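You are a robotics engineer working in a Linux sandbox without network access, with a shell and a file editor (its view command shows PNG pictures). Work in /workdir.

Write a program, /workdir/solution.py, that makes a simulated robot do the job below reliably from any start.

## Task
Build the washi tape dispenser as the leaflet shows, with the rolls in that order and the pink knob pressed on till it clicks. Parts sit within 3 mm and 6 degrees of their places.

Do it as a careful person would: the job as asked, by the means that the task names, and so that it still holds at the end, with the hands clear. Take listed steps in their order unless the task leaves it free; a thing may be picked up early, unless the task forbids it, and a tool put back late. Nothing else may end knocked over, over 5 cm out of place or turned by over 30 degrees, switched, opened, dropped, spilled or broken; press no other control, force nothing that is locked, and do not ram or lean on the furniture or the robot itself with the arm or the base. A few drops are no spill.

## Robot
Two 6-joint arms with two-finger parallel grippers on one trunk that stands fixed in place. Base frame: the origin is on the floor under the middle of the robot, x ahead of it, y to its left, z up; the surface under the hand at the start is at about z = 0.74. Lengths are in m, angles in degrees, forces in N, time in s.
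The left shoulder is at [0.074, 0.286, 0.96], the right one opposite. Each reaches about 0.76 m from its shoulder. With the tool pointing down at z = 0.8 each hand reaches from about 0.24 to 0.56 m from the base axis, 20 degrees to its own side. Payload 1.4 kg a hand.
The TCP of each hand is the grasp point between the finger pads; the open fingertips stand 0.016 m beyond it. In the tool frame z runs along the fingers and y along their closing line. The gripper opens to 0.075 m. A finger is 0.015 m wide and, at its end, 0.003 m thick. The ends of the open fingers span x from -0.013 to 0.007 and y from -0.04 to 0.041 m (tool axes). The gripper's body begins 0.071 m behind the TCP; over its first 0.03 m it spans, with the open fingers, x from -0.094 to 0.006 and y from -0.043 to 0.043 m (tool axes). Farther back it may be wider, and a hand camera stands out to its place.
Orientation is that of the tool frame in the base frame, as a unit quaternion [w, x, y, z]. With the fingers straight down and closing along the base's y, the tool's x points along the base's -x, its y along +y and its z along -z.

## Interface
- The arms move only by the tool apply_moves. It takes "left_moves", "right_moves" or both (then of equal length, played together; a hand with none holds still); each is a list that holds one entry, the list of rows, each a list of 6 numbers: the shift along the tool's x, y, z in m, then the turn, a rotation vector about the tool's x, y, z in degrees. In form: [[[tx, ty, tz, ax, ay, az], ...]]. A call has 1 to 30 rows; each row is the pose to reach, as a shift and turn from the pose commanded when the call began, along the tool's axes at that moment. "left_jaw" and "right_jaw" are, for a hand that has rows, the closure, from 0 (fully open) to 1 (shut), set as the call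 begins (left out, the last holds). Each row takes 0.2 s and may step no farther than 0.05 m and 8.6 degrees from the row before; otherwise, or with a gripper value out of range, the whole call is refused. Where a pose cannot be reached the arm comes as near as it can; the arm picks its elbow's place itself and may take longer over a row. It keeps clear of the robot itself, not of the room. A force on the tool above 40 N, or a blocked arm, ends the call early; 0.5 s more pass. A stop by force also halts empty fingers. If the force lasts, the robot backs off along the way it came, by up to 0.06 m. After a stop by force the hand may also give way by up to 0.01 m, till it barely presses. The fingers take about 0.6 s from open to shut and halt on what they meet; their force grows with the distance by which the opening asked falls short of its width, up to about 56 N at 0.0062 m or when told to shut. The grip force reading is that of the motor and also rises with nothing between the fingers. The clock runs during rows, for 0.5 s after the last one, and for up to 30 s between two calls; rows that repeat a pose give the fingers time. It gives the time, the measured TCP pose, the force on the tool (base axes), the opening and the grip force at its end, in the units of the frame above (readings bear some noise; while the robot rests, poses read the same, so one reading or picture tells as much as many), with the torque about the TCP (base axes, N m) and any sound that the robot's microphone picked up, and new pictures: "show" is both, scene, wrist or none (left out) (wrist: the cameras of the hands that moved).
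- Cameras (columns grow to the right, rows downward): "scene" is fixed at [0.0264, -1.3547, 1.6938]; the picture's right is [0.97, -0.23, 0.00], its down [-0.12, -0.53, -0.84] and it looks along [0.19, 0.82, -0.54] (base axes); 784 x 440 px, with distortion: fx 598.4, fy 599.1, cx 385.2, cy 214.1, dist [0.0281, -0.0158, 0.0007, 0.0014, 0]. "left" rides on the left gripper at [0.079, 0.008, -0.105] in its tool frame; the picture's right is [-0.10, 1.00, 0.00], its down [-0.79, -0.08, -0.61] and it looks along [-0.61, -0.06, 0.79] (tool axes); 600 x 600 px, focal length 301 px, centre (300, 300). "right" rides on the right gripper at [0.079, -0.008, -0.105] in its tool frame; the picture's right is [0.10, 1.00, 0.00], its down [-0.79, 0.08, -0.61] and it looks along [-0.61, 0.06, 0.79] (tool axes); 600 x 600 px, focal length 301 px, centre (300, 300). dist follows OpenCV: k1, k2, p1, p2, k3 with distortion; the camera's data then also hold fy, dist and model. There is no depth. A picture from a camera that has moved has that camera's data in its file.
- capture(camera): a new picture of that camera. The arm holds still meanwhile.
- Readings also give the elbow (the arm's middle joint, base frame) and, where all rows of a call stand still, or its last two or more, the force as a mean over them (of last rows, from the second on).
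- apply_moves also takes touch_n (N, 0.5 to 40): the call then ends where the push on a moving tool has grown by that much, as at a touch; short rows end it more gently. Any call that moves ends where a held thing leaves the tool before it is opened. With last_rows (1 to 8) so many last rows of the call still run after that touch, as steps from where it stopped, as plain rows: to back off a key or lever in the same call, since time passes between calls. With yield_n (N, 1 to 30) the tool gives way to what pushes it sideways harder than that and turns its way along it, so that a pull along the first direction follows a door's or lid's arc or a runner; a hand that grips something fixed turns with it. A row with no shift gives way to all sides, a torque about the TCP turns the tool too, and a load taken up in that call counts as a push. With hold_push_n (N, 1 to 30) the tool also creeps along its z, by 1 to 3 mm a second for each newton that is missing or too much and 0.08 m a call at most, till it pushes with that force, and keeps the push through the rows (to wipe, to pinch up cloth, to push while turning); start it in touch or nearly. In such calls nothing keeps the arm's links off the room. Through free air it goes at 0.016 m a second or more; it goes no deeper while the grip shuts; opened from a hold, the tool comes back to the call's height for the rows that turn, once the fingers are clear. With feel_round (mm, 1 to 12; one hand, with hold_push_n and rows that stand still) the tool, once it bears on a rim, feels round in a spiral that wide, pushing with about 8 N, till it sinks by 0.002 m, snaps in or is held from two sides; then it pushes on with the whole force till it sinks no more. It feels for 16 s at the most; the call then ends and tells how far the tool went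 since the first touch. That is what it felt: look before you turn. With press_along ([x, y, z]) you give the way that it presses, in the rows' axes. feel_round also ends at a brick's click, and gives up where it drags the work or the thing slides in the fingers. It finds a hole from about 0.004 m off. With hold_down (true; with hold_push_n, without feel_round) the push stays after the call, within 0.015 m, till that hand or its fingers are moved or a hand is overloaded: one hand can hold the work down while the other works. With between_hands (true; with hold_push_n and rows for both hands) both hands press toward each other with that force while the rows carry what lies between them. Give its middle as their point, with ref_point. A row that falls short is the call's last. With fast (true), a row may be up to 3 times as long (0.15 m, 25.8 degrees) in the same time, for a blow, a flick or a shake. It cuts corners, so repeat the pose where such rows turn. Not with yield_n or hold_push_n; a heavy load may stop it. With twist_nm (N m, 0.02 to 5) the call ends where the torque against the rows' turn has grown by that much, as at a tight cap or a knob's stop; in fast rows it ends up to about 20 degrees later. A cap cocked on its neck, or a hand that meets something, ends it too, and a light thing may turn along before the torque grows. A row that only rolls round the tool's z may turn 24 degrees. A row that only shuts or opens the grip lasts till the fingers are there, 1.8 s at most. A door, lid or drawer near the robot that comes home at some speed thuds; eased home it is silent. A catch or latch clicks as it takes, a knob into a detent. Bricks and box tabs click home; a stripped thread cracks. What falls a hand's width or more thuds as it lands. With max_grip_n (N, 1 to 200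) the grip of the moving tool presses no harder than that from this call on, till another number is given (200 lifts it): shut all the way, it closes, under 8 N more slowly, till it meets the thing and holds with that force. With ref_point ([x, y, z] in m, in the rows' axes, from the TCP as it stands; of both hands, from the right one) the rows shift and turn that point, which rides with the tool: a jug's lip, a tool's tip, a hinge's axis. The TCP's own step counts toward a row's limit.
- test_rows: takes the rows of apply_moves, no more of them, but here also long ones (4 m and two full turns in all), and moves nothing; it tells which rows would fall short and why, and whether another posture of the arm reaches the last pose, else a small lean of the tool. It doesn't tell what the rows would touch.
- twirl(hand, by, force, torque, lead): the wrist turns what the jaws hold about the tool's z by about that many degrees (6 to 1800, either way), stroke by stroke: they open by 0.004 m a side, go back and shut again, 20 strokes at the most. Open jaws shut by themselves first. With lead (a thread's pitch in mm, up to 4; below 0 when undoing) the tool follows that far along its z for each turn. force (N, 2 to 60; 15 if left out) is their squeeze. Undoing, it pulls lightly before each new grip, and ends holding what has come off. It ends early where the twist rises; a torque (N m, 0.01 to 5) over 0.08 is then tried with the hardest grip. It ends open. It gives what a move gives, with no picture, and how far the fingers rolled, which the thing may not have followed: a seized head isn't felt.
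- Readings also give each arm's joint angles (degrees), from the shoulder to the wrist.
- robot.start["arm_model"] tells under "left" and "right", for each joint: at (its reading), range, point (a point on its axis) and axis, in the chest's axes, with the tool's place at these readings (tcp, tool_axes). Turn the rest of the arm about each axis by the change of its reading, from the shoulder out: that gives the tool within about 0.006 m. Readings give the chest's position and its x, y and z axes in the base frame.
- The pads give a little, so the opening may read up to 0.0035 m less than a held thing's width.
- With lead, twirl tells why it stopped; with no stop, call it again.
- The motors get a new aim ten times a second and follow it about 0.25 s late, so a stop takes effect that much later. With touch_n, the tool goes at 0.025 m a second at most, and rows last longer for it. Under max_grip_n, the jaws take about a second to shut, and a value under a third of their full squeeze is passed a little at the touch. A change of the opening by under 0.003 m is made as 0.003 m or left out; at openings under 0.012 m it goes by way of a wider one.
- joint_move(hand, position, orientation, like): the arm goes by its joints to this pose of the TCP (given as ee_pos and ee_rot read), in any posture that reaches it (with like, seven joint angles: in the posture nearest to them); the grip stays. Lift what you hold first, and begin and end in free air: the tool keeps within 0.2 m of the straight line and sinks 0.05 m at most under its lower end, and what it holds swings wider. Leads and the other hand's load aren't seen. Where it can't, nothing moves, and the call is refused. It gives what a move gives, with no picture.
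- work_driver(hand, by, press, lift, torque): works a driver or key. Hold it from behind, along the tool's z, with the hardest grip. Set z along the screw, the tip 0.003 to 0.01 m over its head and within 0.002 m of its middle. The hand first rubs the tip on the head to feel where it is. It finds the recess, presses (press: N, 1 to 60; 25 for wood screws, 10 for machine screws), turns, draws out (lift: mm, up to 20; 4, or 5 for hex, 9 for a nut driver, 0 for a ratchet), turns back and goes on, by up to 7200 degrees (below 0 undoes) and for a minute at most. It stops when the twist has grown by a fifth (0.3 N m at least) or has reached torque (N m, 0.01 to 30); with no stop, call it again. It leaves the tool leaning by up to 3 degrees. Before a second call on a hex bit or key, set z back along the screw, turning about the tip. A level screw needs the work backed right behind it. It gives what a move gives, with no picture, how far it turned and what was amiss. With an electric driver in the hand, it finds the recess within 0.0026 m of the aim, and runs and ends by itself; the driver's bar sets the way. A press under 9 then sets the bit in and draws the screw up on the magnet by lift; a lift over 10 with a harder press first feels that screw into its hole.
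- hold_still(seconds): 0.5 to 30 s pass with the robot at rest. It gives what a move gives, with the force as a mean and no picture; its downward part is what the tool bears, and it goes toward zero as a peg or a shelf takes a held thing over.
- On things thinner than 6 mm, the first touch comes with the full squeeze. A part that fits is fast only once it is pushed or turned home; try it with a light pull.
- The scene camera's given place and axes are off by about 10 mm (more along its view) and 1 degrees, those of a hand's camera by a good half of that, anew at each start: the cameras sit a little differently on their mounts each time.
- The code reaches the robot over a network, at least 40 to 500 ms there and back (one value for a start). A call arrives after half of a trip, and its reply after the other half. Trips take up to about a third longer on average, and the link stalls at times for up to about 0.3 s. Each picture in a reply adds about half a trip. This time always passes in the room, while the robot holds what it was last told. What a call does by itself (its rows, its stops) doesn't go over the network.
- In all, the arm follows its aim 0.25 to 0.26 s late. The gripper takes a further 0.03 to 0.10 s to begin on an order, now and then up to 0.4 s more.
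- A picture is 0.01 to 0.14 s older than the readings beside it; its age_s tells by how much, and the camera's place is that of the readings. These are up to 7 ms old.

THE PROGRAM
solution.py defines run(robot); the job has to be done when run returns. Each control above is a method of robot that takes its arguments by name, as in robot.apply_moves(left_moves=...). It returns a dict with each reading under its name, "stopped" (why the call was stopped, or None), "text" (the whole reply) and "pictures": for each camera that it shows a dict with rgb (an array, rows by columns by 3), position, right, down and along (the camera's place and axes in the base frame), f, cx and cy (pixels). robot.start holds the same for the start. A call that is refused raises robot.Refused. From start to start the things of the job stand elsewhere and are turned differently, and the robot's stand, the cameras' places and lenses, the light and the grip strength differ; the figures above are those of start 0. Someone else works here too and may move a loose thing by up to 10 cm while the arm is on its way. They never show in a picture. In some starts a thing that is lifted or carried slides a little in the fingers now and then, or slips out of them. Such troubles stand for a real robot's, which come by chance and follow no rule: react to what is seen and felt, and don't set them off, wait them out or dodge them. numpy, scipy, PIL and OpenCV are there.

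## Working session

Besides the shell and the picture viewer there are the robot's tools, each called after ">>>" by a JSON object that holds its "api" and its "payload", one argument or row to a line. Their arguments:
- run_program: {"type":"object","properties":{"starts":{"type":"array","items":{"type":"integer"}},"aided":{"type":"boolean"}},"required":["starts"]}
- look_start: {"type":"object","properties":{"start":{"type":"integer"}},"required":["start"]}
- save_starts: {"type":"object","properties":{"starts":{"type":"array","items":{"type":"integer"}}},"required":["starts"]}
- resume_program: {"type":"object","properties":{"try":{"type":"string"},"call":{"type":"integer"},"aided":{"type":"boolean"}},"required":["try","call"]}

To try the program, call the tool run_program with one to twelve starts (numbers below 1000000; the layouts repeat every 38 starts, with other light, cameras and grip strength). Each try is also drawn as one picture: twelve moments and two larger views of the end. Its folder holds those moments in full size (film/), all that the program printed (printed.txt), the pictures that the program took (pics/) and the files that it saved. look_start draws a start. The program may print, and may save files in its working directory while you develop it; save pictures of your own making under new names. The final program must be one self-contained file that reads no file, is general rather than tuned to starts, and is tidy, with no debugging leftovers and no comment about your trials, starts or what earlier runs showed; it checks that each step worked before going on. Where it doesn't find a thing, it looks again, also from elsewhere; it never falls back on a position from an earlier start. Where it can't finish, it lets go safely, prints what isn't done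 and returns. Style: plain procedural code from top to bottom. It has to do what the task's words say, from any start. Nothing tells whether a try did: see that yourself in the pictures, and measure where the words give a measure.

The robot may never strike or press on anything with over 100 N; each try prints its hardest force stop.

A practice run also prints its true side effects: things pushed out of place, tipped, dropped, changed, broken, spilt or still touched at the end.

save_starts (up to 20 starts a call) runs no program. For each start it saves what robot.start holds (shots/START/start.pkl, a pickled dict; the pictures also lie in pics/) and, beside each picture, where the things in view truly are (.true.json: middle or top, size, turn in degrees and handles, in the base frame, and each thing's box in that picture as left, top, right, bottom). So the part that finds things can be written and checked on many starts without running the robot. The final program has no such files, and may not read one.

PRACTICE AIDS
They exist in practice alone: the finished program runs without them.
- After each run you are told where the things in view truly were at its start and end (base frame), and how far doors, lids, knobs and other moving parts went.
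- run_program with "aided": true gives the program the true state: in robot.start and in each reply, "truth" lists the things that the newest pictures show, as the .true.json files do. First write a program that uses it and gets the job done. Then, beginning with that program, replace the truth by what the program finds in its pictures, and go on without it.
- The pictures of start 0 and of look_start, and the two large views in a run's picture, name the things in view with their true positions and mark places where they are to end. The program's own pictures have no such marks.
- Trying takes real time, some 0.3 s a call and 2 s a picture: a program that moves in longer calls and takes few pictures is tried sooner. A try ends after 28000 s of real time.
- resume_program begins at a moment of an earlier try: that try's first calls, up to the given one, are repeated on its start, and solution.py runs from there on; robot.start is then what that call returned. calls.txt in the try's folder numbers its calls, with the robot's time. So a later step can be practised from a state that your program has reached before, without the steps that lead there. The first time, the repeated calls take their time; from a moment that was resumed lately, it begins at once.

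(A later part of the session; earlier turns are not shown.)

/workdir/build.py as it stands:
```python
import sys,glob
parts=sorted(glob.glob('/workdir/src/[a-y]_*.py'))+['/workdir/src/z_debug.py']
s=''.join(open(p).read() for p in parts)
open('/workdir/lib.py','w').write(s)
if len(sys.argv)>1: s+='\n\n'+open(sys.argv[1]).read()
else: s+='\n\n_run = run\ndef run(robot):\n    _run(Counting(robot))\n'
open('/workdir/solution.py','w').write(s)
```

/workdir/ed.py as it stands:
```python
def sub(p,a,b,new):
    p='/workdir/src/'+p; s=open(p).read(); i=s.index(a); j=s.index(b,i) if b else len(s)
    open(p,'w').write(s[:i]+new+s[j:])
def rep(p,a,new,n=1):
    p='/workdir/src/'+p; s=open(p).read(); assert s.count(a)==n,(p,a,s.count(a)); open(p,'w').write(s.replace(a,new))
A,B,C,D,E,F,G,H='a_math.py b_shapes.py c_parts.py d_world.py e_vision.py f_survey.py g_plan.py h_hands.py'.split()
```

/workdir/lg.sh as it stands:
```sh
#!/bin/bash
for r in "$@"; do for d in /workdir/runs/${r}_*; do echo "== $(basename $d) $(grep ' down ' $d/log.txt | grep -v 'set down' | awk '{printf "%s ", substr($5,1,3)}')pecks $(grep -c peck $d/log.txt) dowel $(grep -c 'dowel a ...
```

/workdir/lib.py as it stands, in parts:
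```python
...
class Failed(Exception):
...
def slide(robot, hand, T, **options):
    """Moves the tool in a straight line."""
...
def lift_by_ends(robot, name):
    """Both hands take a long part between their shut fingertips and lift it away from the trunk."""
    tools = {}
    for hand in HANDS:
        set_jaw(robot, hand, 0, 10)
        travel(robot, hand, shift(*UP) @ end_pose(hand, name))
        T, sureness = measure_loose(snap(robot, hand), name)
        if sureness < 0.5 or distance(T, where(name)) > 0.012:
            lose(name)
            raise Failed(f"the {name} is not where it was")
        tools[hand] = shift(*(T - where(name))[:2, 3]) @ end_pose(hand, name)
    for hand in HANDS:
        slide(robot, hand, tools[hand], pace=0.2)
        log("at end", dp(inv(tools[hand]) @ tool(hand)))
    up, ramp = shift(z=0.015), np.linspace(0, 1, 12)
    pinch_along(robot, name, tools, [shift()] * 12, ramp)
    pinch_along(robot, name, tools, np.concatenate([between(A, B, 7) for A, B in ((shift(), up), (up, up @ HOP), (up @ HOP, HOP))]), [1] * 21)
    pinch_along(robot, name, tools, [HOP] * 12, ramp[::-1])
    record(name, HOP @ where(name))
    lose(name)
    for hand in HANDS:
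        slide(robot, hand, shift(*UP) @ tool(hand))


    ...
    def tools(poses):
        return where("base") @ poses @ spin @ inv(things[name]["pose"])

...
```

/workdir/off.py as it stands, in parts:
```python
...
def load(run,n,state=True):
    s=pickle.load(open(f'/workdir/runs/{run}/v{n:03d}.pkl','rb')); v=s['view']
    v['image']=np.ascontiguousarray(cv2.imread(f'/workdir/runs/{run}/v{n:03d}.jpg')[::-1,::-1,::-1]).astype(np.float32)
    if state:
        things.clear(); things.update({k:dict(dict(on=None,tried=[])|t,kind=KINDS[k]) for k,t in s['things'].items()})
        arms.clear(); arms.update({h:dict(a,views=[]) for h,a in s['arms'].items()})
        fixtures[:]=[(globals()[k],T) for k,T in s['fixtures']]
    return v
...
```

```bash
cd /workdir; grep -v "measure\|VIEW" runs/062_start348/log.txt | awk -F'[][ ]' '$2>=400 && $2<=445' | cut -c1-330 | head -40; awk '$1>=410 && $1<=420' runs/062_start348/moves.txt | cut -c1-220; grep -l "head pan" runs/0[4-6]*/log.txt | wc -l
```

```text
[400 978s 1132r] push 8 [-2.15  0.36  1.7 ] [-1.1  8.4 -1.2] [ 0.9 -8.6  0.3]
[401 980s 1136r] push 12 [-2.75  1.63  1.67] [-0.2 11.4  1.1] [ -0.5 -11.8   1.4]
[402 982s 1142r] push 16 [-3.2   2.7   1.85] [ 1.4 15.3 -0.3] [  0.5 -15.6   1.7]
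[403 985s 1147r] TEXT left ['heard: snap']
[403 985s 1147r] TEXT right ['heard: snap']
[409 996s 1165r] STATE 409
[409 996s 1168r] plan bar left 0 inf 5.06 [310. 255. 760.   0.   0.   0.]
[410 1003s 1172r] end pose left 15 1.16
[412 1011s 1180r] end pose left 15 1.16
[413 1016s 1182r] end pose right 7 1.33
[415 1020s 1185r] end pose right 7 1.33
[416 1022s 1187r] at end [ 1.76  2.15 -2.31 -0.36  0.3  -0.12]
[417 1024s 1188r] at end [ 0.19 -0.88 -2.03  0.14  0.18  0.57]
[418 1027s 1191r] carry [-3.29 -6.8   3.52] [ 2.14 10.8   5.72] [-0.9 10.1  3.3]
[419 1032s 1195r] carry [ -1.5  -10.91   3.16] [-2.12  7.92  5.31] [-0.1  6.9  0.3]
[420 1036s 1199r] carry [ 1.78 -4.39  2.89] [0.48 1.13 2.21] [-0.7 -0.6  1.1]
[430 1056s 1213r] still moving [ 0.01 -0.24  0.42 -0.21 -0.06  0.07]
[431 1057s 1215r] agreed bar 0 0.98 [ 227.45    1.75  753.1  -120.4     3.8   130.16]
[431 1057s 1215r] agreed bar 0 0.03 [387.7  -25.51 764.4    0.2   -0.15  -0.72]
[431 1057s 1218r] plan bar right 51 3.44 7.13 [ 415.   -270.    811.     41.77 -100.84 -100.84]
[435 1072s 1226r] ridge 0.82 0.29
[437 1076s 1228r] at grasp [ 0.81  0.23  0.53 -0.7   0.    0.18]
[438 1078s 1231r] width 32.0 33.5
[439 1080s 1233r] FAILED the bar slipped out of the fingers
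410 left -29.73 20.34 128.23 -9.42 -16.13 -65.5 -0.07 0.04 0.01 -0.59 0.17 0.13 1.2 -0.1 0.5 0.0 0.04 0.02 431.21 75.35 830.32 0.0 20.0
411 left -27.27 22.26 142.77 21.66 -31.96 91.37 0.22 0.11 0.37 -0.21 -0.33 0.02 0.6 0.4 -1.0 0.01 -0.01 0.0 195.48 88.08 790.15 0.0 20.7
412 left -27.24 22.33 142.7 21.78 -31.99 91.31 0.2 0.04 0.44 -0.34 -0.29 0.08 -0.2 0.6 -0.4 0.03 0.02 -0.01 195.38 88.18 790.15 0.0 20.3
413 right 4.22 40.56 108.75 24.85 48.96 -97.59 0.12 -0.23 -0.08 0.11 0.05 -0.12 0.7 0.1 -0.6 0.0 0.01 -0.02 432.79 -122.64 828.54 0.0 0.0
414 right 31.63 29.07 131.43 34.13 29.99 -85.05 0.34 0.38 -0.08 -0.11 -0.28 0.28 1.2 0.5 -0.2 0.01 0.03 -0.04 192.48 -81.99 791.3 0.0 0.2
415 right 31.78 29.15 131.44 34.19 29.96 -85.16 0.19 0.3 -0.09 -0.17 -0.25 0.4 0.1 -1.1 0.4 -0.03 0.01 0.0 191.6 -81.89 791.02 0.0 0.2
416 left -27.42 30.19 143.58 13.21 -32.38 91.11 -0.3 1.05 0.16 -1.27 -0.0 -0.05 0.1 -0.2 -0.7 0.02 0.0 0.0 192.22 89.27 759.39 0.0 0.1
417 right 31.95 36.05 131.43 27.07 30.14 -85.64 0.46 0.73 -0.27 -0.93 -0.48 -0.05 0.9 -1.9 3.2 -0.04 -0.04 0.05 192.12 -80.52 758.88 0.0 0.1
418 left -29.11 30.48 142.95 13.26 -32.87 93.72 -0.98 -0.15 -1.35 -4.9 -4.2 0.51 -0.9 10.1 3.3 0.22 -0.15 0.1 190.61 82.07 759.74 0.0 0.0
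418 right 33.18 36.16 130.37 26.79 31.98 -87.31 1.15 -0.2 -1.37 -4.28 3.52 -1.06 -0.2 -7.6 -0.3 -0.02 0.05 0.05 194.08 -68.76 762.61 0.0 0.2
419 left -25.32 33.19 133.19 21.46 -32.24 88.61 -0.78 -0.08 -1.06 -3.07 -4.55 0.69 -0.1 6.9 0.3 0.07 0.0 0.0 232.41 77.96 765.38 0.0 0.0
419 right 29.5 38.94 120.91 36.19 29.4 -83.16 1.0 0.39 -1.6 -4.44 5.22 -0.72 -1.1 -6.4 1.6 -0.13 -0.04 0.07 229.82 -71.63 768.2 0.0 0.0
420 left -23.67 33.25 133.38 21.53 -32.2 86.61 0.3 0.26 0.36 0.18 0.71 -0.01 -0.7 -0.6 1.1 0.0 -0.02 0.03 235.69 84.48 765.1 0.0 0.1
420 right 27.99 39.32 121.48 35.41 29.28 -81.51 0.16 0.31 -0.01 -0.19 -0.41 0.37 -0.8 -0.3 0.3 -0.02 0.0 0.03 232.41 -78.42 765.09 0.0 0.1
1
```

View /workdir/runs/062_start500/film.png

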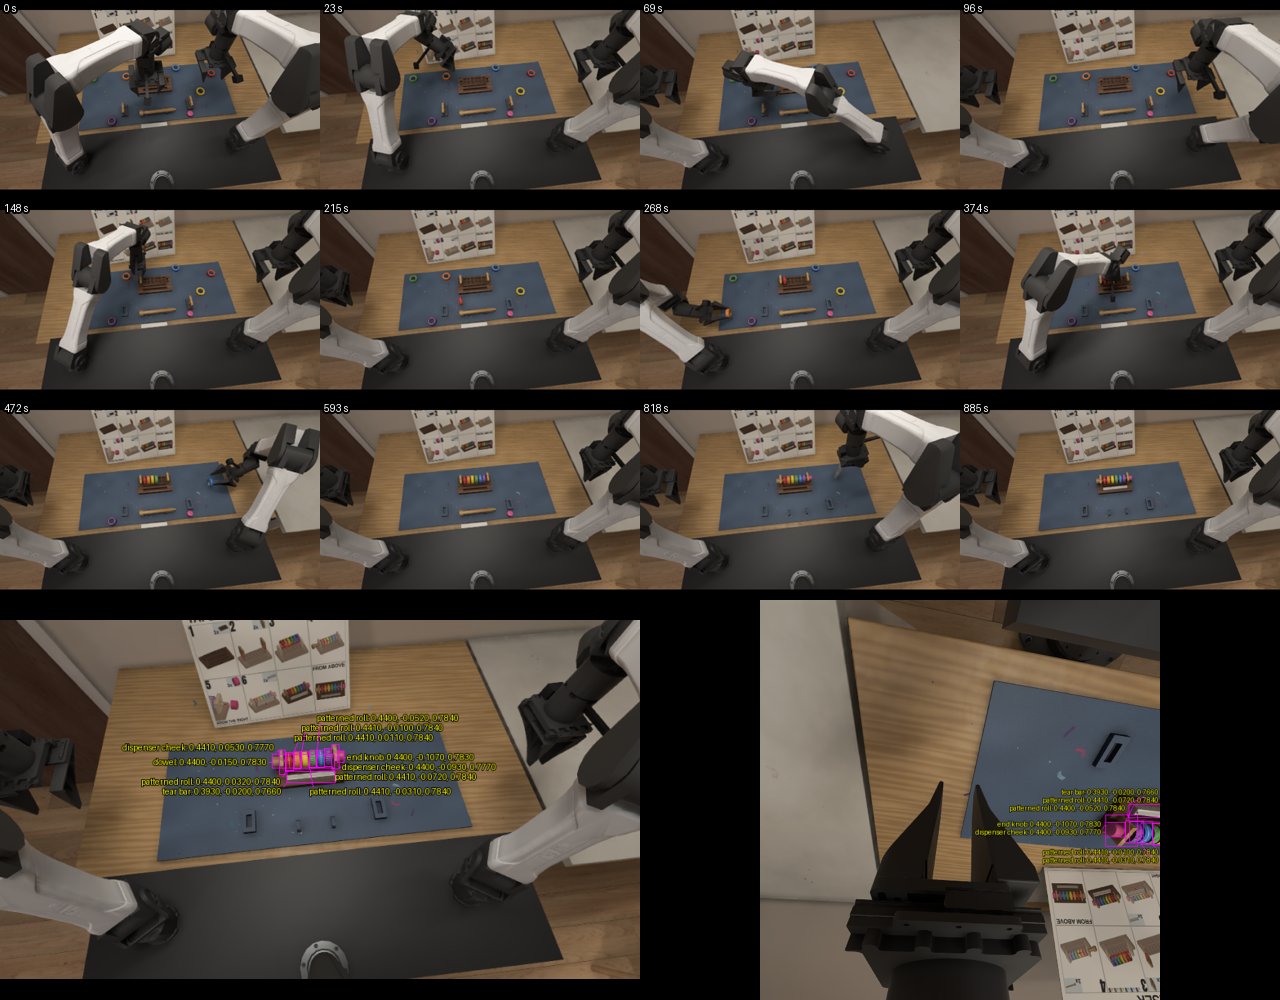

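```bash
cd /workdir; grep "force on the tool" runs/062_start348/log.txt | cut -c1-700; grep -h "at end" runs/062_start*/log.txt | cut -c1-100; sed -n '414,418p' runs/062_start348/calls.txt | cut -c1-300; grep -h "force on the tool" runs/0[5-6]*/log.txt | cut -c1-200
```

```text
[416 1022s 1187r] TEXT left ['stopped in row 5 (left hand): the force on the tool passed its limit at 40 N (the readings are from after the stop); the commanded pose is now the measured one']
[345 842s 1031r] at end [ 1.19  2.05 -1.73 -0.24  0.63 -0.42]
[346 844s 1032r] at end [ 1.62 -1.53 -1.65 -0.12  0.13 -0.16]
[416 1022s 1187r] at end [ 1.76  2.15 -2.31 -0.36  0.3  -0.12]
[417 1024s 1188r] at end [ 0.19 -0.88 -2.03  0.14  0.18  0.57]
[394 873s 1032r] at end [ 2.68  1.2  -2.   -0.21  0.47 -0.49]
[395 875s 1035r] at end [-0.39 -1.29 -1.25  0.39 -0.02 -0.16]
[356 739s 921r] at end [ 1.11  1.58 -2.73 -0.16  0.36 -0.35]
[357 741s 922r] at end [ 1.51 -0.36 -0.88  0.13  0.01 -0.14]
[389 816s 989r] at end [ 1.98  1.1  -2.13 -0.16  0.35 -0.35]
[390 817s 990r] at end [ 0.45 -1.79  0.26  0.36  0.26 -0.11]
[362 784s 990r] at end [ 0.02  1.76 -2.57 -0.35  0.14 -0.5 ]
[363 786s 991r] at end [ 2.22 -2.05 -2.3   0.27  0.2  -0.07]
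414 1018.7 s apply_moves
415 1019.7 s apply_moves
416 1022.0 s apply_moves
417 1023.9 s apply_moves
418 1027.1 s apply_moves
[441 850s 1261r] TEXT right ["stopped in row 9 (right hand): the force on the tool changed by as much as was asked; the commanded pose now lies on the row's line, as far along as the tool got"]
[416 1022s 1187r] TEXT left ['stopped in row 5 (left hand): the force on the tool passed its limit at 40 N (the readings are from after the stop); the commanded pose is now the measured one']
```

```bash
cd /workdir; python3 - <<'EOF'
exec(open('/workdir/ed.py').read())
rep(H,'''        slide(robot, hand, tools[hand], pace=0.2)
''','''        slide(robot, hand, tools[hand], pace=0.05)
''')
EOF
python3 build.py; ls shots | wc -l; df -h /workdir | tail -1
```

```text
40
/dev/vda        252G   11G   71G  14% /
```

>>> {"api": "save_starts", "payload": {
  "starts": [1001,2345,5077,9013,12007,23456,47111,65536,100003,123457,250001,333334,421337,500009,604217,700001,777778,850003,912345,999983]
}}

```text
shots/1001: start.pkl, pics/000_scene.true.json, pics/000_right.true.json, pics/000_left.true.json
shots/2345: start.pkl, pics/000_scene.true.json, pics/000_right.true.json, pics/000_left.true.json
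shots/5077: start.pkl, pics/000_scene.true.json, pics/000_right.true.json, pics/000_left.true.json
shots/9013: start.pkl, pics/000_scene.true.json, pics/000_right.true.json, pics/000_left.true.json
shots/12007: start.pkl, pics/000_scene.true.json, pics/000_right.true.json, pics/000_left.true.json
shots/23456: start.pkl, pics/000_scene.true.json, pics/000_right.true.json, pics/000_left.true.json
shots/47111: start.pkl, pics/000_scene.true.json, pics/000_right.true.json, pics/000_left.true.json
shots/65536: start.pkl, pics/000_scene.true.json, pics/000_right.true.json, pics/000_left.true.json
shots/100003: start.pkl, pics/000_scene.true.json, pics/000_right.true.json, pics/000_left.true.json
shots/123457: start.pkl, pics/000_scene.true.json, pics/000_right.true.json, pics/000_left.true.json
shots/250001: start.pkl, pics/000_scene.true.json, pics/000_right.true.json, pics/000_left.true.json
shots/333334: start.pkl, pics/000_scene.true.json, pics/000_right.true.json, pics/000_left.true.json
shots/421337: start.pkl, pics/000_scene.true.json, pics/000_right.true.json, pics/000_left.true.json
shots/500009: start.pkl, pics/000_scene.true.json, pics/000_right.true.json, pics/000_left.true.json
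shots/604217: start.pkl, pics/000_scene.true.json, pics/000_right.true.json, pics/000_left.true.json
shots/700001: start.pkl, pics/000_scene.true.json, pics/000_right.true.json, pics/000_left.true.json
shots/777778: start.pkl, pics/000_scene.true.json, pics/000_right.true.json, pics/000_left.true.json
shots/850003: start.pkl, pics/000_scene.true.json, pics/000_right.true.json, pics/000_left.true.json
shots/912345: start.pkl, pics/000_scene.true.json, pics/000_right.true.json, pics/000_left.true.json
shots/999983: start.pkl, pics/000_scene.true.json, pics/000_right.true.json, pics/000_left.true.json
```

```bash
cd /workdir; python3 - <<'EOF'
import pickle,glob,numpy as np,cv2
np.set_printoptions(precision=3,suppress=True,linewidth=200)
ims=[]
for k in [0,1001, 2345, 5077, 9013, 12007, 23456, 47111, 65536, 100003, 123457, 250001, 333334, 421337, 500009, 604217, 700001, 777778, 850003, 912345, 999983]:
    s=pickle.load(open(f'shots/{k}/start.pkl','rb')); p=s['pictures']
    print(k,k%38,np.array(s['chest position']),np.array(s['arm_model']['left']['point'][0]),p['left']['rgb'].shape,round(p['left']['f']),round(p['right']['f']),p['left']['cx'],'dist' in p['left'],np.array(p['scene']['position']),p['left']['rgb'].mean((0,1)).round(),p['right']['rgb'].mean((0,1)).round(), [x for x in s if 'head' in x])
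    if k: ims.append(cv2.resize(p['left']['rgb'][::-1,::-1,::-1],(280,280)))
cv2.imwrite('v/m.jpg',np.vstack([np.hstack(ims[i:i+5]) for i in range(0,20,5)]))
EOF
```

```text
0 0 [-0.   -0.    0.96] [ 0.06   0.3   -0.041] (600, 600, 3) 301 301 300.0 False [ 0.026 -1.355  1.694] [82. 75. 71.] [87. 80. 76.] []
1001 13 [-0.   -0.    0.96] [ 0.06   0.3   -0.041] (600, 600, 3) 301 301 300.0 False [0.078 0.186 1.772] [101.  95.  87.] [98. 94. 86.] []
2345 27 [ 0.   -0.    0.96] [ 0.06   0.3   -0.041] (600, 600, 3) 301 301 300.0 False [0.198 0.142 1.768] [107.  95.  86.] [108. 101.  92.] []
5077 23 [0.   0.   0.96] [ 0.06   0.3   -0.041] (600, 600, 3) 301 301 300.0 False [ 0.411 -0.012  1.804] [107.  96.  89.] [101.  93.  86.] []
9013 7 [ 0.   -0.    0.96] [ 0.06   0.3   -0.041] (600, 600, 3) 301 301 300.0 False [0.238 0.226 1.784] [87. 71. 63.] [79. 74. 71.] []
12007 37 [ 0.   -0.    0.96] [ 0.06   0.3   -0.041] (600, 600, 3) 301 301 300.0 False [0.318 0.017 1.788] [73. 64. 57.] [92. 87. 82.] []
23456 10 [-0.    0.    0.96] [ 0.06   0.3   -0.041] (600, 600, 3) 301 301 300.0 False [0.292 0.42  1.761] [87. 74. 63.] [101.  86.  76.] []
47111 29 [ 0.   -0.    0.96] [ 0.06   0.3   -0.041] (600, 600, 3) 301 301 300.0 False [ 0.349 -0.132  1.842] [80. 66. 55.] [78. 69. 60.] []
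65536 24 [-0.   -0.    0.96] [ 0.06   0.3   -0.041] (600, 600, 3) 301 301 300.0 False [0.337 0.172 1.766] [80. 71. 61.] [89. 78. 68.] []
100003 25 [0.   0.   0.96] [ 0.06   0.3   -0.041] (600, 600, 3) 301 301 300.0 False [0.311 0.143 1.778] [71. 64. 58.] [82. 82. 81.] []
123457 33 [-0.   -0.    0.96] [ 0.06   0.3   -0.041] (600, 600, 3) 301 301 300.0 False [-0.005  0.729  1.359] [77. 72. 70.] [63. 57. 52.] []
250001 37 [-0.   -0.    0.96] [ 0.06   0.3   -0.041] (600, 600, 3) 301 301 300.0 False [ 0.294 -0.039  1.782] [85. 73. 64.] [88. 81. 75.] []
333334 36 [-0.   -0.    0.96] [ 0.06   0.3   -0.041] (600, 600, 3) 301 301 300.0 False [0.197 0.146 1.784] [78. 64. 54.] [85. 78. 73.] []
421337 31 [0.   0.   0.96] [ 0.06   0.3   -0.041] (600, 600, 3) 301 301 300.0 False [0.182 0.044 1.807] [102.  94.  88.] [87. 81. 76.] []
500009 5 [-0.   -0.    0.96] [ 0.06   0.3   -0.041] (600, 600, 3) 301 301 300.0 False [-0.052  0.402  2.106] [81. 75. 68.] [90. 77. 63.] []
604217 17 [-0.    0.    0.96] [ 0.06   0.3   -0.041] (600, 600, 3) 301 301 300.0 False [0.222 0.314 1.738] [80. 73. 68.] [109.  91.  78.] []
700001 3 [-0.   -0.    0.96] [ 0.06   0.3   -0.041] (600, 600, 3) 301 301 300.0 False [ 0.291 -0.06   1.793] [83. 71. 56.] [117. 105.  90.] []
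777778 32 [-0.    0.    0.96] [ 0.06   0.3   -0.041] (600, 600, 3) 301 301 300.0 False [0.027 0.918 2.26 ] [85. 77. 67.] [84. 76. 66.] []
850003 19 [-0.   -0.    0.96] [ 0.06   0.3   -0.041] (600, 600, 3) 301 301 300.0 False [0.014 0.039 1.761] [69. 64. 61.] [77. 70. 65.] []
912345 3 [ 0.   -0.    0.96] [ 0.06   0.3   -0.041] (600, 600, 3) 301 301 300.0 False [0.304 0.07  1.799] [73. 63. 56.] [90. 79. 72.] []
999983 13 [-0.   -0.    0.96] [ 0.06   0.3   -0.041] (600, 600, 3) 301 301 300.0 False [-0.092 -1.223  1.957] [72. 65. 56.] [78. 69. 58.] []
```

View /workdir/v/m.jpg

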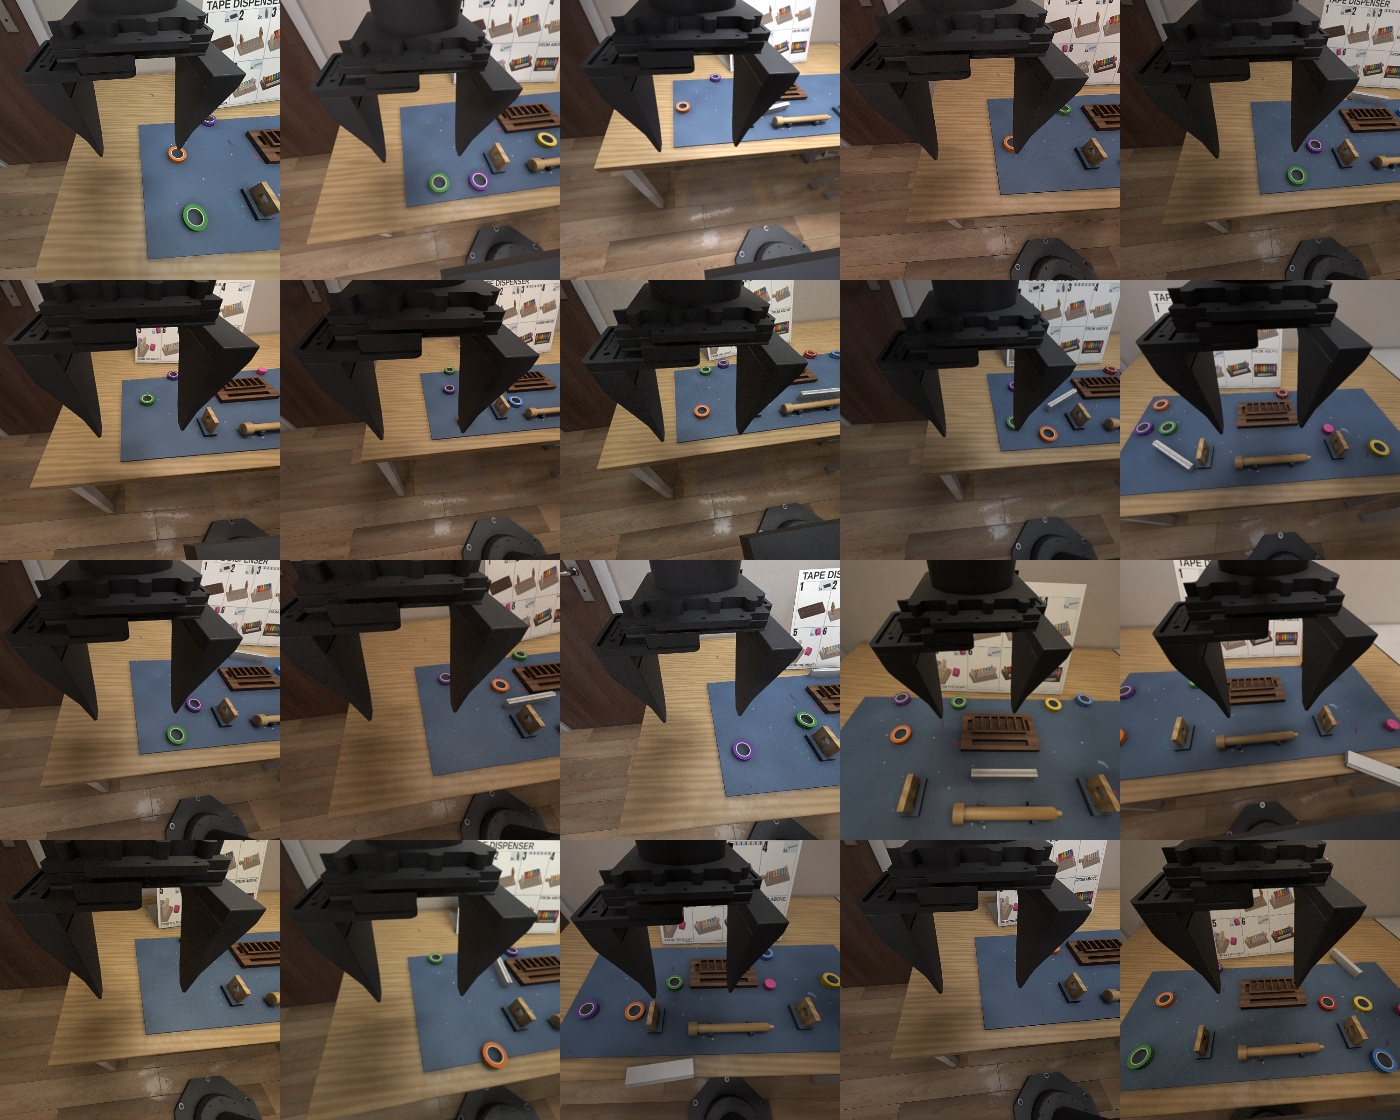

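>>> {"api": "run_program", "payload": {
  "starts": [1001,2345,5077,9013,12007,23456,47111,65536,100003,123457,333334,421337]
}}

```text
start 1001: the program ran to its end; ended at 758 s after 358 calls; force stops 0; side effects: none; picture: runs/064_start1001/film.png
truly, at the start (base frame, m): dispenser cheek middle [0.29, 0.15, 0.773], turned -90.0 degrees; dispenser cheek middle [0.29, -0.19, 0.773], turned -90.0 degrees; patterned roll middle [0.378, -0.169, 0.753], turned 59.0 degrees; patterned roll middle [0.418, 0.285, 0.753], turned -174.0 degrees; patterned roll middle [0.368, -0.265, 0.753], turned -103.0 degrees; patterned roll middle [0.272, 0.284, 0.753], turned 168.0 degrees; patterned roll middle [0.231, -0.235, 0.753], turned 83.0 degrees; patterned roll middle [0.537, 0.16, 0.753], turned 114.0 degrees; dowel middle [0.263, -0.019, 0.767], turned 0.0 degrees; tear bar middle [0.533, -0.292, 0.762], turned 16.0 degrees; end knob middle [0.342, -0.363, 0.755], turned 144.0 degrees; taping board middle [0.38, -0.02, 0.751], turned -90.0 degrees; dispenser base middle [0.426, -0.02, 0.76], turned -90.0 degrees
truly, at the end (base frame, m): dispenser cheek middle [0.441, 0.052, 0.777], turned -90.0 degrees; dispenser cheek middle [0.441, -0.094, 0.777], turned -90.0 degrees; patterned roll middle [0.44, 0.032, 0.784], turned 178.0 degrees; patterned roll middle [0.44, 0.011, 0.785], turned -1.0 degrees; patterned roll middle [0.44, -0.01, 0.784], turned -1.0 degrees; patterned roll middle [0.439, -0.031, 0.784], turned -1.0 degrees; patterned roll middle [0.441, -0.052, 0.784], turned -1.0 degrees; patterned roll middle [0.441, -0.073, 0.784], turned 0.0 degrees; dowel middle [0.441, -0.017, 0.784], turned 0.0 degrees; tear bar middle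 [0.393, -0.02, 0.766], turned 90.0 degrees; end knob middle [0.442, -0.109, 0.783], turned 0.0 degrees

start 2345: the program ran to its end; ended at 766 s after 376 calls; force stops 0; side effects: none; picture: runs/064_start2345/film.png
truly, at the start (base frame, m): dispenser cheek middle [0.34, 0.25, 0.773], turned -90.0 degrees; dispenser cheek middle [0.34, -0.09, 0.773], turned -90.0 degrees; patterned roll middle [0.486, -0.27, 0.753], turned -106.0 degrees; patterned roll middle [0.586, 0.073, 0.753], turned -101.0 degrees; patterned roll middle [0.383, 0.079, 0.753], turned -70.0 degrees; patterned roll middle [0.304, 0.4, 0.753], turned -165.0 degrees; patterned roll middle [0.381, -0.278, 0.753], turned 174.0 degrees; patterned roll middle [0.297, 0.307, 0.753], turned 161.0 degrees; dowel middle [0.313, 0.081, 0.767], turned 0.0 degrees; tear bar middle [0.576, 0.233, 0.762], turned -33.0 degrees; end knob middle [0.552, -0.172, 0.755], turned 15.0 degrees; taping board middle [0.43, 0.08, 0.751], turned -90.0 degrees; dispenser base middle [0.476, 0.08, 0.76], turned -90.0 degrees
truly, at the end (base frame, m): dispenser cheek middle [0.49, 0.153, 0.777], turned -90.0 degrees; dispenser cheek middle [0.49, 0.007, 0.777], turned -90.0 degrees; patterned roll middle [0.49, 0.132, 0.784], turned 179.0 degrees; patterned roll middle [0.491, 0.111, 0.784], turned 178.0 degrees; patterned roll middle [0.491, 0.091, 0.784], turned 180.0 degrees; patterned roll middle [0.491, 0.07, 0.784], turned -1.0 degrees; patterned roll middle [0.49, 0.049, 0.784], turned 1.0 degrees; patterned roll middle [0.491, 0.028, 0.784], turned -180.0 degrees; dowel middle [0.49, 0.085, 0.784], turned 0.0 degrees; tear bar middle [0.443, 0.08, 0.766], turned -90.0 degrees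; end knob middle [0.49, -0.007, 0.783], turned 0.0 degrees

start 5077: the program ran to its end; ended at 1078 s after 528 calls; force stops 0; side effects: none; picture: runs/064_start5077/film.png
truly, at the start (base frame, m): dispenser cheek middle [0.49, 0.25, 0.773], turned -90.0 degrees; dispenser cheek middle [0.49, -0.09, 0.773], turned -90.0 degrees; patterned roll middle [0.561, -0.187, 0.753], turned -62.0 degrees; patterned roll middle [0.565, 0.446, 0.753], turned -137.0 degrees; patterned roll middle [0.619, -0.27, 0.753], turned 7.0 degrees; patterned roll middle [0.72, 0.106, 0.753], turned 118.0 degrees; patterned roll middle [0.433, -0.166, 0.753], turned 33.0 degrees; patterned roll middle [0.736, 0.304, 0.753], turned 133.0 degrees; dowel middle [0.463, 0.081, 0.767], turned 0.0 degrees; tear bar middle [0.52, 0.158, 0.762], turned 103.0 degrees; end knob middle [0.468, -0.234, 0.755], turned -42.0 degrees; taping board middle [0.58, 0.08, 0.751], turned -90.0 degrees
truly, at the end (base frame, m): dispenser cheek middle [0.644, 0.152, 0.777], turned -91.0 degrees; dispenser cheek middle [0.641, 0.006, 0.777], turned -91.0 degrees; patterned roll middle [0.643, 0.132, 0.784], turned 179.0 degrees; patterned roll middle [0.643, 0.111, 0.785], turned 179.0 degrees; patterned roll middle [0.642, 0.09, 0.784], turned 178.0 degrees; patterned roll middle [0.642, 0.069, 0.784], turned 177.0 degrees; patterned roll middle [0.643, 0.047, 0.784], turned 179.0 degrees; patterned roll middle [0.642, 0.026, 0.784], turned 179.0 degrees; dowel middle [0.643, 0.083, 0.784], turned -1.0 degrees; tear bar middle [0.596, 0.08, 0.766], turned 89.0 degrees; end knob middle [0.641, -0.008, 0.783], turned 179.0 degrees

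start 9013: the program ran to its end; ended at 970 s after 435 calls; force stops 0; side effects: none; picture: runs/064_start9013/film.png
truly, at the start (base frame, m): dispenser cheek middle [0.39, 0.1, 0.773], turned -90.0 degrees; dispenser cheek middle [0.39, -0.24, 0.773], turned -90.0 degrees; patterned roll middle [0.372, -0.403, 0.753], turned -40.0 degrees; patterned roll middle [0.442, 0.281, 0.753], turned 93.0 degrees; patterned roll middle [0.559, -0.408, 0.753], turned -22.0 degrees; patterned roll middle [0.567, 0.089, 0.753], turned 48.0 degrees; patterned roll middle [0.638, -0.24, 0.753], turned -29.0 degrees; patterned roll middle [0.573, 0.164, 0.753], turned 177.0 degrees; dowel middle [0.363, -0.069, 0.767], turned 0.0 degrees; tear bar middle [0.281, -0.192, 0.748], turned -109.0 degrees; end knob middle [0.57, -0.239, 0.755], turned 57.0 degrees; taping board middle [0.48, -0.07, 0.751], turned -90.0 degrees; dispenser base middle [0.526, -0.07, 0.76], turned -90.0 degrees
truly, at the end (base frame, m): dispenser cheek middle [0.541, 0.002, 0.777], turned -90.0 degrees; dispenser cheek middle [0.541, -0.143, 0.777], turned -90.0 degrees; patterned roll middle [0.541, -0.018, 0.784], turned 179.0 degrees; patterned roll middle [0.54, -0.039, 0.784], turned -2.0 degrees; patterned roll middle [0.541, -0.06, 0.784], turned 178.0 degrees; patterned roll middle [0.541, -0.081, 0.784], turned 179.0 degrees; patterned roll middle [0.54, -0.102, 0.784], turned 0.0 degrees; patterned roll middle [0.541, -0.123, 0.784], turned -1.0 degrees; dowel middle [0.542, -0.067, 0.784], turned 0.0 degrees; tear bar middle [0.493, -0.07, 0.766], turned -90.0 degrees; end knob middle [0.542, -0.159, 0.783], turned 0.0 degrees

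start 12007: the program ran to its end; ended at 870 s after 408 calls; force stops 0; side effects: none; picture: runs/064_start12007/film.png
truly, at the start (base frame, m): dispenser cheek middle [0.39, 0.15, 0.773], turned -90.0 degrees; dispenser cheek middle [0.39, -0.19, 0.773], turned -90.0 degrees; patterned roll middle [0.548, -0.317, 0.753], turned 101.0 degrees; patterned roll middle [0.596, 0.165, 0.753], turned 41.0 degrees; patterned roll middle [0.339, -0.288, 0.753], turned -178.0 degrees; patterned roll middle [0.347, 0.289, 0.753], turned 73.0 degrees; patterned roll middle [0.552, -0.172, 0.753], turned 17.0 degrees; patterned roll middle [0.431, 0.214, 0.753], turned -106.0 degrees; dowel middle [0.363, -0.019, 0.767], turned 0.0 degrees; tear bar middle [0.638, -0.076, 0.762], turned -108.0 degrees; end knob middle [0.611, -0.276, 0.755], turned 33.0 degrees; taping board middle [0.48, -0.02, 0.751], turned -90.0 degrees; dispenser base middle [0.526, -0.02, 0.76], turned -90.0 degrees
truly, at the end (base frame, m): dispenser cheek middle [0.54, 0.053, 0.777], turned -90.0 degrees; dispenser cheek middle [0.54, -0.092, 0.777], turned -90.0 degrees; patterned roll middle [0.54, 0.033, 0.784], turned -1.0 degrees; patterned roll middle [0.539, 0.012, 0.784], turned 178.0 degrees; patterned roll middle [0.541, -0.01, 0.784], turned -2.0 degrees; patterned roll middle [0.539, -0.03, 0.784], turned 179.0 degrees; patterned roll middle [0.539, -0.05, 0.784], turned 0.0 degrees; patterned roll middle [0.541, -0.072, 0.784], turned -180.0 degrees; dowel middle [0.54, -0.015, 0.784], turned 0.0 degrees; tear bar middle [0.493, -0.02, 0.766], turned -90.0 degrees; end knob middle [0.54, -0.107, 0.783], turned 0.0 degrees

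start 23456: the program ran to its end; ended at 906 s after 399 calls; force stops 0; side effects: none; picture: runs/064_start23456/film.png
truly, at the start (base frame, m): dispenser cheek middle [0.39, 0.3, 0.773], turned -90.0 degrees; dispenser cheek middle [0.39, -0.04, 0.773], turned -90.0 degrees; patterned roll middle [0.595, -0.135, 0.753], turned -56.0 degrees; patterned roll middle [0.522, 0.271, 0.753], turned -39.0 degrees; patterned roll middle [0.471, -0.229, 0.753], turned -70.0 degrees; patterned roll middle [0.512, 0.446, 0.753], turned 22.0 degrees; patterned roll middle [0.483, -0.05, 0.753], turned 109.0 degrees; patterned roll middle [0.637, 0.334, 0.753], turned -147.0 degrees; dowel middle [0.363, 0.131, 0.767], turned 0.0 degrees; tear bar middle [0.374, -0.091, 0.762], turned 173.0 degrees; end knob middle [0.619, 0.005, 0.755], turned -176.0 degrees; taping board middle [0.48, 0.13, 0.751], turned -90.0 degrees; dispenser base middle [0.526, 0.13, 0.76], turned -90.0 degrees
truly, at the end (base frame, m): dispenser cheek middle [0.541, 0.202, 0.777], turned -90.0 degrees; dispenser cheek middle [0.541, 0.057, 0.777], turned -90.0 degrees; patterned roll middle [0.54, 0.182, 0.784], turned 178.0 degrees; patterned roll middle [0.54, 0.161, 0.784], turned -1.0 degrees; patterned roll middle [0.542, 0.14, 0.784], turned 178.0 degrees; patterned roll middle [0.541, 0.119, 0.785], turned 0.0 degrees; patterned roll middle [0.54, 0.098, 0.784], turned -2.0 degrees; patterned roll middle [0.54, 0.077, 0.784], turned 0.0 degrees; dowel middle [0.542, 0.133, 0.783], turned 0.0 degrees; tear bar middle [0.494, 0.13, 0.766], turned 90.0 degrees; end knob middle [0.542, 0.041, 0.783], turned -180.0 degrees

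start 47111: the program ran to its end; ended at 858 s after 429 calls; force stops 0; side effects: none; picture: runs/064_start47111/film.png
truly, at the start (base frame, m): dispenser cheek middle [0.49, 0.15, 0.773], turned -90.0 degrees; dispenser cheek middle [0.49, -0.19, 0.773], turned -90.0 degrees; patterned roll middle [0.412, -0.317, 0.753], turned 129.0 degrees; patterned roll middle [0.466, 0.27, 0.753], turned 161.0 degrees; patterned roll middle [0.564, -0.228, 0.753], turned -139.0 degrees; patterned roll middle [0.735, 0.254, 0.753], turned -8.0 degrees; patterned roll middle [0.525, 0.075, 0.753], turned -116.0 degrees; patterned roll middle [0.616, 0.283, 0.753], turned 131.0 degrees; dowel middle [0.463, -0.019, 0.767], turned 0.0 degrees; tear bar middle [0.737, 0.083, 0.762], turned -71.0 degrees; end knob middle [0.547, -0.374, 0.755], turned 162.0 degrees; taping board middle [0.58, -0.02, 0.751], turned -90.0 degrees; dispenser base middle [0.626, -0.02, 0.76], turned -90.0 degrees
truly, at the end (base frame, m): dispenser cheek middle [0.641, 0.053, 0.777], turned -90.0 degrees; dispenser cheek middle [0.641, -0.093, 0.777], turned -90.0 degrees; patterned roll middle [0.641, 0.033, 0.785], turned -1.0 degrees; patterned roll middle [0.641, 0.012, 0.785], turned 178.0 degrees; patterned roll middle [0.641, -0.009, 0.785], turned 179.0 degrees; patterned roll middle [0.641, -0.031, 0.785], turned -2.0 degrees; patterned roll middle [0.642, -0.052, 0.784], turned 177.0 degrees; patterned roll middle [0.641, -0.072, 0.785], turned 179.0 degrees; dowel middle [0.642, -0.017, 0.783], turned 0.0 degrees; tear bar middle [0.594, -0.02, 0.766], turned -90.0 degrees; end knob middle [0.641, -0.108, 0.783], turned 180.0 degrees

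start 65536: the program ran to its end; ended at 877 s after 402 calls; force stops 0; side effects: none; picture: runs/064_start65536/film.png
truly, at the start (base frame, m): dispenser cheek middle [0.44, 0.3, 0.773], turned -90.0 degrees; dispenser cheek middle [0.44, -0.04, 0.773], turned -90.0 degrees; patterned roll middle [0.687, -0.037, 0.753], turned 107.0 degrees; patterned roll middle [0.452, 0.45, 0.753], turned 133.0 degrees; patterned roll middle [0.514, -0.2, 0.753], turned -86.0 degrees; patterned roll middle [0.656, 0.407, 0.753], turned 46.0 degrees; patterned roll middle [0.664, -0.136, 0.753], turned 129.0 degrees; patterned roll middle [0.69, 0.33, 0.753], turned -97.0 degrees; dowel middle [0.413, 0.131, 0.767], turned 0.0 degrees; tear bar middle [0.456, 0.08, 0.762], turned 88.0 degrees; end knob middle [0.377, -0.095, 0.755], turned -178.0 degrees; taping board middle [0.53, 0.13, 0.751], turned -90.0 degrees
truly, at the end (base frame, m): dispenser cheek middle [0.591, 0.203, 0.777], turned -90.0 degrees; dispenser cheek middle [0.591, 0.057, 0.777], turned -90.0 degrees; patterned roll middle [0.591, 0.183, 0.784], turned -1.0 degrees; patterned roll middle [0.591, 0.162, 0.784], turned 180.0 degrees; patterned roll middle [0.591, 0.14, 0.784], turned 0.0 degrees; patterned roll middle [0.59, 0.119, 0.784], turned -1.0 degrees; patterned roll middle [0.591, 0.099, 0.784], turned -1.0 degrees; patterned roll middle [0.591, 0.078, 0.784], turned 0.0 degrees; dowel middle [0.592, 0.133, 0.784], turned 0.0 degrees; tear bar middle [0.543, 0.13, 0.766], turned 90.0 degrees; end knob middle [0.591, 0.042, 0.784], turned 0.0 degrees

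start 100003: the program ran to its end; ended at 821 s after 389 calls; force stops 0; side effects: none; picture: runs/064_start100003/film.png
truly, at the start (base frame, m): dispenser cheek middle [0.44, 0.1, 0.773], turned -90.0 degrees; dispenser cheek middle [0.44, -0.24, 0.773], turned -90.0 degrees; patterned roll middle [0.675, -0.17, 0.753], turned 119.0 degrees; patterned roll middle [0.399, 0.198, 0.753], turned -102.0 degrees; patterned roll middle [0.487, -0.386, 0.753], turned -130.0 degrees; patterned roll middle [0.443, 0.279, 0.753], turned -8.0 degrees; patterned roll middle [0.633, -0.326, 0.753], turned -4.0 degrees; patterned roll middle [0.601, 0.242, 0.753], turned -125.0 degrees; dowel middle [0.413, -0.069, 0.767], turned 0.0 degrees; tear bar middle [0.517, 0.111, 0.762], turned 119.0 degrees; end knob middle [0.513, -0.264, 0.755], turned -76.0 degrees; taping board middle [0.53, -0.07, 0.751], turned -90.0 degrees; dispenser base middle [0.576, -0.07, 0.76], turned -90.0 degrees
truly, at the end (base frame, m): dispenser cheek middle [0.591, 0.003, 0.777], turned -90.0 degrees; dispenser cheek middle [0.59, -0.143, 0.777], turned -90.0 degrees; patterned roll middle [0.591, -0.018, 0.784], turned -2.0 degrees; patterned roll middle [0.591, -0.039, 0.784], turned 180.0 degrees; patterned roll middle [0.589, -0.06, 0.784], turned 178.0 degrees; patterned roll middle [0.59, -0.081, 0.785], turned 179.0 degrees; patterned roll middle [0.59, -0.102, 0.785], turned -1.0 degrees; patterned roll middle [0.591, -0.123, 0.784], turned 0.0 degrees; dowel middle [0.591, -0.066, 0.784], turned 0.0 degrees; tear bar middle [0.543, -0.07, 0.766], turned 90.0 degrees; end knob middle [0.591, -0.157, 0.784], turned 180.0 degrees

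start 123457: the program ran to its end; ended at 833 s after 394 calls; force stops 0; side effects: none; picture: runs/064_start123457/film.png
truly, at the start (base frame, m): dispenser cheek middle [0.39, 0.25, 0.773], turned -90.0 degrees; dispenser cheek middle [0.39, -0.09, 0.773], turned -90.0 degrees; patterned roll middle [0.622, 0.011, 0.753], turned -89.0 degrees; patterned roll middle [0.585, 0.426, 0.753], turned -130.0 degrees; patterned roll middle [0.381, -0.209, 0.753], turned -158.0 degrees; patterned roll middle [0.487, 0.373, 0.753], turned 98.0 degrees; patterned roll middle [0.577, -0.097, 0.753], turned -2.0 degrees; patterned roll middle [0.491, 0.442, 0.753], turned 96.0 degrees; dowel middle [0.363, 0.081, 0.767], turned 0.0 degrees; tear bar middle [0.394, 0.327, 0.762], turned 56.0 degrees; end knob middle [0.451, -0.095, 0.755], turned 107.0 degrees; taping board middle [0.48, 0.08, 0.751], turned -90.0 degrees; dispenser base middle [0.526, 0.08, 0.76], turned -90.0 degrees
truly, at the end (base frame, m): dispenser cheek middle [0.544, 0.152, 0.777], turned -91.0 degrees; dispenser cheek middle [0.541, 0.006, 0.777], turned -91.0 degrees; patterned roll middle [0.544, 0.132, 0.784], turned -1.0 degrees; patterned roll middle [0.543, 0.11, 0.784], turned -3.0 degrees; patterned roll middle [0.544, 0.09, 0.784], turned 179.0 degrees; patterned roll middle [0.542, 0.068, 0.784], turned -3.0 degrees; patterned roll middle [0.543, 0.048, 0.784], turned 178.0 degrees; patterned roll middle [0.541, 0.026, 0.784], turned 178.0 degrees; dowel middle [0.543, 0.083, 0.784], turned 179.0 degrees; tear bar middle [0.496, 0.08, 0.766], turned -91.0 degrees; end knob middle [0.541, -0.009, 0.783], turned -1.0 degrees

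start 333334: the program ran to its end; ended at 905 s after 378 calls; force stops 0; side effects: none; picture: runs/064_start333334/film.png
truly, at the start (base frame, m): dispenser cheek middle [0.34, 0.15, 0.773], turned -90.0 degrees; dispenser cheek middle [0.34, -0.19, 0.773], turned -90.0 degrees; patterned roll middle [0.448, -0.366, 0.753], turned -113.0 degrees; patterned roll middle [0.463, 0.147, 0.753], turned 166.0 degrees; patterned roll middle [0.547, -0.287, 0.753], turned -126.0 degrees; patterned roll middle [0.586, 0.014, 0.753], turned -98.0 degrees; patterned roll middle [0.585, 0.12, 0.753], turned -122.0 degrees; patterned roll middle [0.517, 0.293, 0.753], turned 23.0 degrees; dowel middle [0.313, -0.019, 0.767], turned 0.0 degrees; tear bar middle [0.4, 0.102, 0.762], turned 93.0 degrees; end knob middle [0.273, -0.359, 0.755], turned -47.0 degrees; taping board middle [0.43, -0.02, 0.751], turned -90.0 degrees; dispenser base middle [0.476, -0.02, 0.76], turned -90.0 degrees
truly, at the end (base frame, m): dispenser cheek middle [0.491, 0.053, 0.777], turned -90.0 degrees; dispenser cheek middle [0.49, -0.093, 0.777], turned -90.0 degrees; patterned roll middle [0.49, 0.032, 0.785], turned -2.0 degrees; patterned roll middle [0.491, 0.011, 0.784], turned -1.0 degrees; patterned roll middle [0.491, -0.01, 0.784], turned 179.0 degrees; patterned roll middle [0.49, -0.031, 0.784], turned 179.0 degrees; patterned roll middle [0.491, -0.051, 0.784], turned 0.0 degrees; patterned roll middle [0.49, -0.073, 0.784], turned 180.0 degrees; dowel middle [0.49, -0.015, 0.783], turned 0.0 degrees; tear bar middle [0.444, -0.02, 0.766], turned 90.0 degrees; end knob middle [0.49, -0.107, 0.783], turned 0.0 degrees

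start 421337: the program ran to its end; ended at 875 s after 416 calls; force stops 0; side effects: none; picture: runs/064_start421337/film.png
truly, at the start (base frame, m): dispenser cheek middle [0.34, 0.1, 0.773], turned -90.0 degrees; dispenser cheek middle [0.34, -0.24, 0.773], turned -90.0 degrees; patterned roll middle [0.407, -0.299, 0.753], turned -154.0 degrees; patterned roll middle [0.376, -0.008, 0.753], turned 58.0 degrees; patterned roll middle [0.435, -0.402, 0.753], turned 69.0 degrees; patterned roll middle [0.409, 0.093, 0.753], turned 176.0 degrees; patterned roll middle [0.255, -0.338, 0.752], turned -103.0 degrees; patterned roll middle [0.347, 0.276, 0.753], turned -73.0 degrees; dowel middle [0.313, -0.069, 0.767], turned 0.0 degrees; tear bar middle [0.582, -0.091, 0.762], turned 87.0 degrees; end knob middle [0.549, -0.242, 0.755], turned 3.0 degrees; taping board middle [0.43, -0.07, 0.751], turned -90.0 degrees; dispenser base middle [0.476, -0.07, 0.76], turned -90.0 degrees
truly, at the end (base frame, m): dispenser cheek middle [0.491, 0.002, 0.777], turned -90.0 degrees; dispenser cheek middle [0.491, -0.143, 0.777], turned -90.0 degrees; patterned roll middle [0.491, -0.018, 0.784], turned -1.0 degrees; patterned roll middle [0.491, -0.039, 0.784], turned -1.0 degrees; patterned roll middle [0.49, -0.059, 0.785], turned 0.0 degrees; patterned roll middle [0.49, -0.081, 0.784], turned -1.0 degrees; patterned roll middle [0.489, -0.101, 0.784], turned 0.0 degrees; patterned roll middle [0.491, -0.123, 0.784], turned 179.0 degrees; dowel middle [0.492, -0.067, 0.783], turned 0.0 degrees; tear bar middle [0.443, -0.071, 0.766], turned -90.0 degrees; end knob middle [0.492, -0.159, 0.783], turned 0.0 degrees
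```

```bash
cd /workdir; ./lg.sh 063 | grep -v "heard: snap\|head pan\|slipped out\|not where it was" | cut -c1-200
```

```text
== 063_* pecks  dowel grep: /workdir/runs/063_*/log.txt: No such file or directory
grep: /workdir/runs/063_*/log.txt: No such file or directory
grep: /workdir/runs/063_*/log.txt: No such file or directory
grep: /workdir/runs/063_*/log.txt: No such file or directory
cat: '/workdir/runs/063_*/printed.txt': No such file or directory
```

```bash
cd /workdir; ./lg.sh 064 | grep -v "heard: snap\|head pan\|slipped out\|not where it was" | cut -c1-200
```

```text
== 064_start100003 lef rig red ora yel gre blu pur bar pecks 1 dowel 7
== 064_start1001 lef rig red ora yel gre blu pur bar pecks 1 dowel 7
== 064_start12007 lef rig rig red ora yel gre blu pur bar pecks 1 dowel 7
== 064_start123457 lef rig red ora yel gre blu pur bar pecks 1 dowel 13
== 064_start2345 lef lef rig red ora yel gre blu pur bar pecks 1 dowel 7
== 064_start23456 lef rig red ora yel gre blu pur bar pecks 1 dowel 7
== 064_start333334 lef lef lef rig red ora yel gre blu pur bar pecks 1 dowel 7
== 064_start421337 lef rig red red ora yel gre blu pur bar bar bar pecks 1 dowel 7
[52] FAILED out of reach
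== 064_start47111 lef rig red ora yel gre blu pur bar bar bar pecks 2 dowel 8
== 064_start5077 lef rig red ora yel gre blu pur bar bar bar bar bar bar bar bar pecks 1 dowel 17
[487] FAILED the bar does not go in
[502] FAILED the bar has moved
== 064_start65536 lef rig red ora yel gre blu pur bar pecks 1 dowel 9
== 064_start9013 lef rig red ora yel gre blu pur bar pecks 1 dowel 7
```

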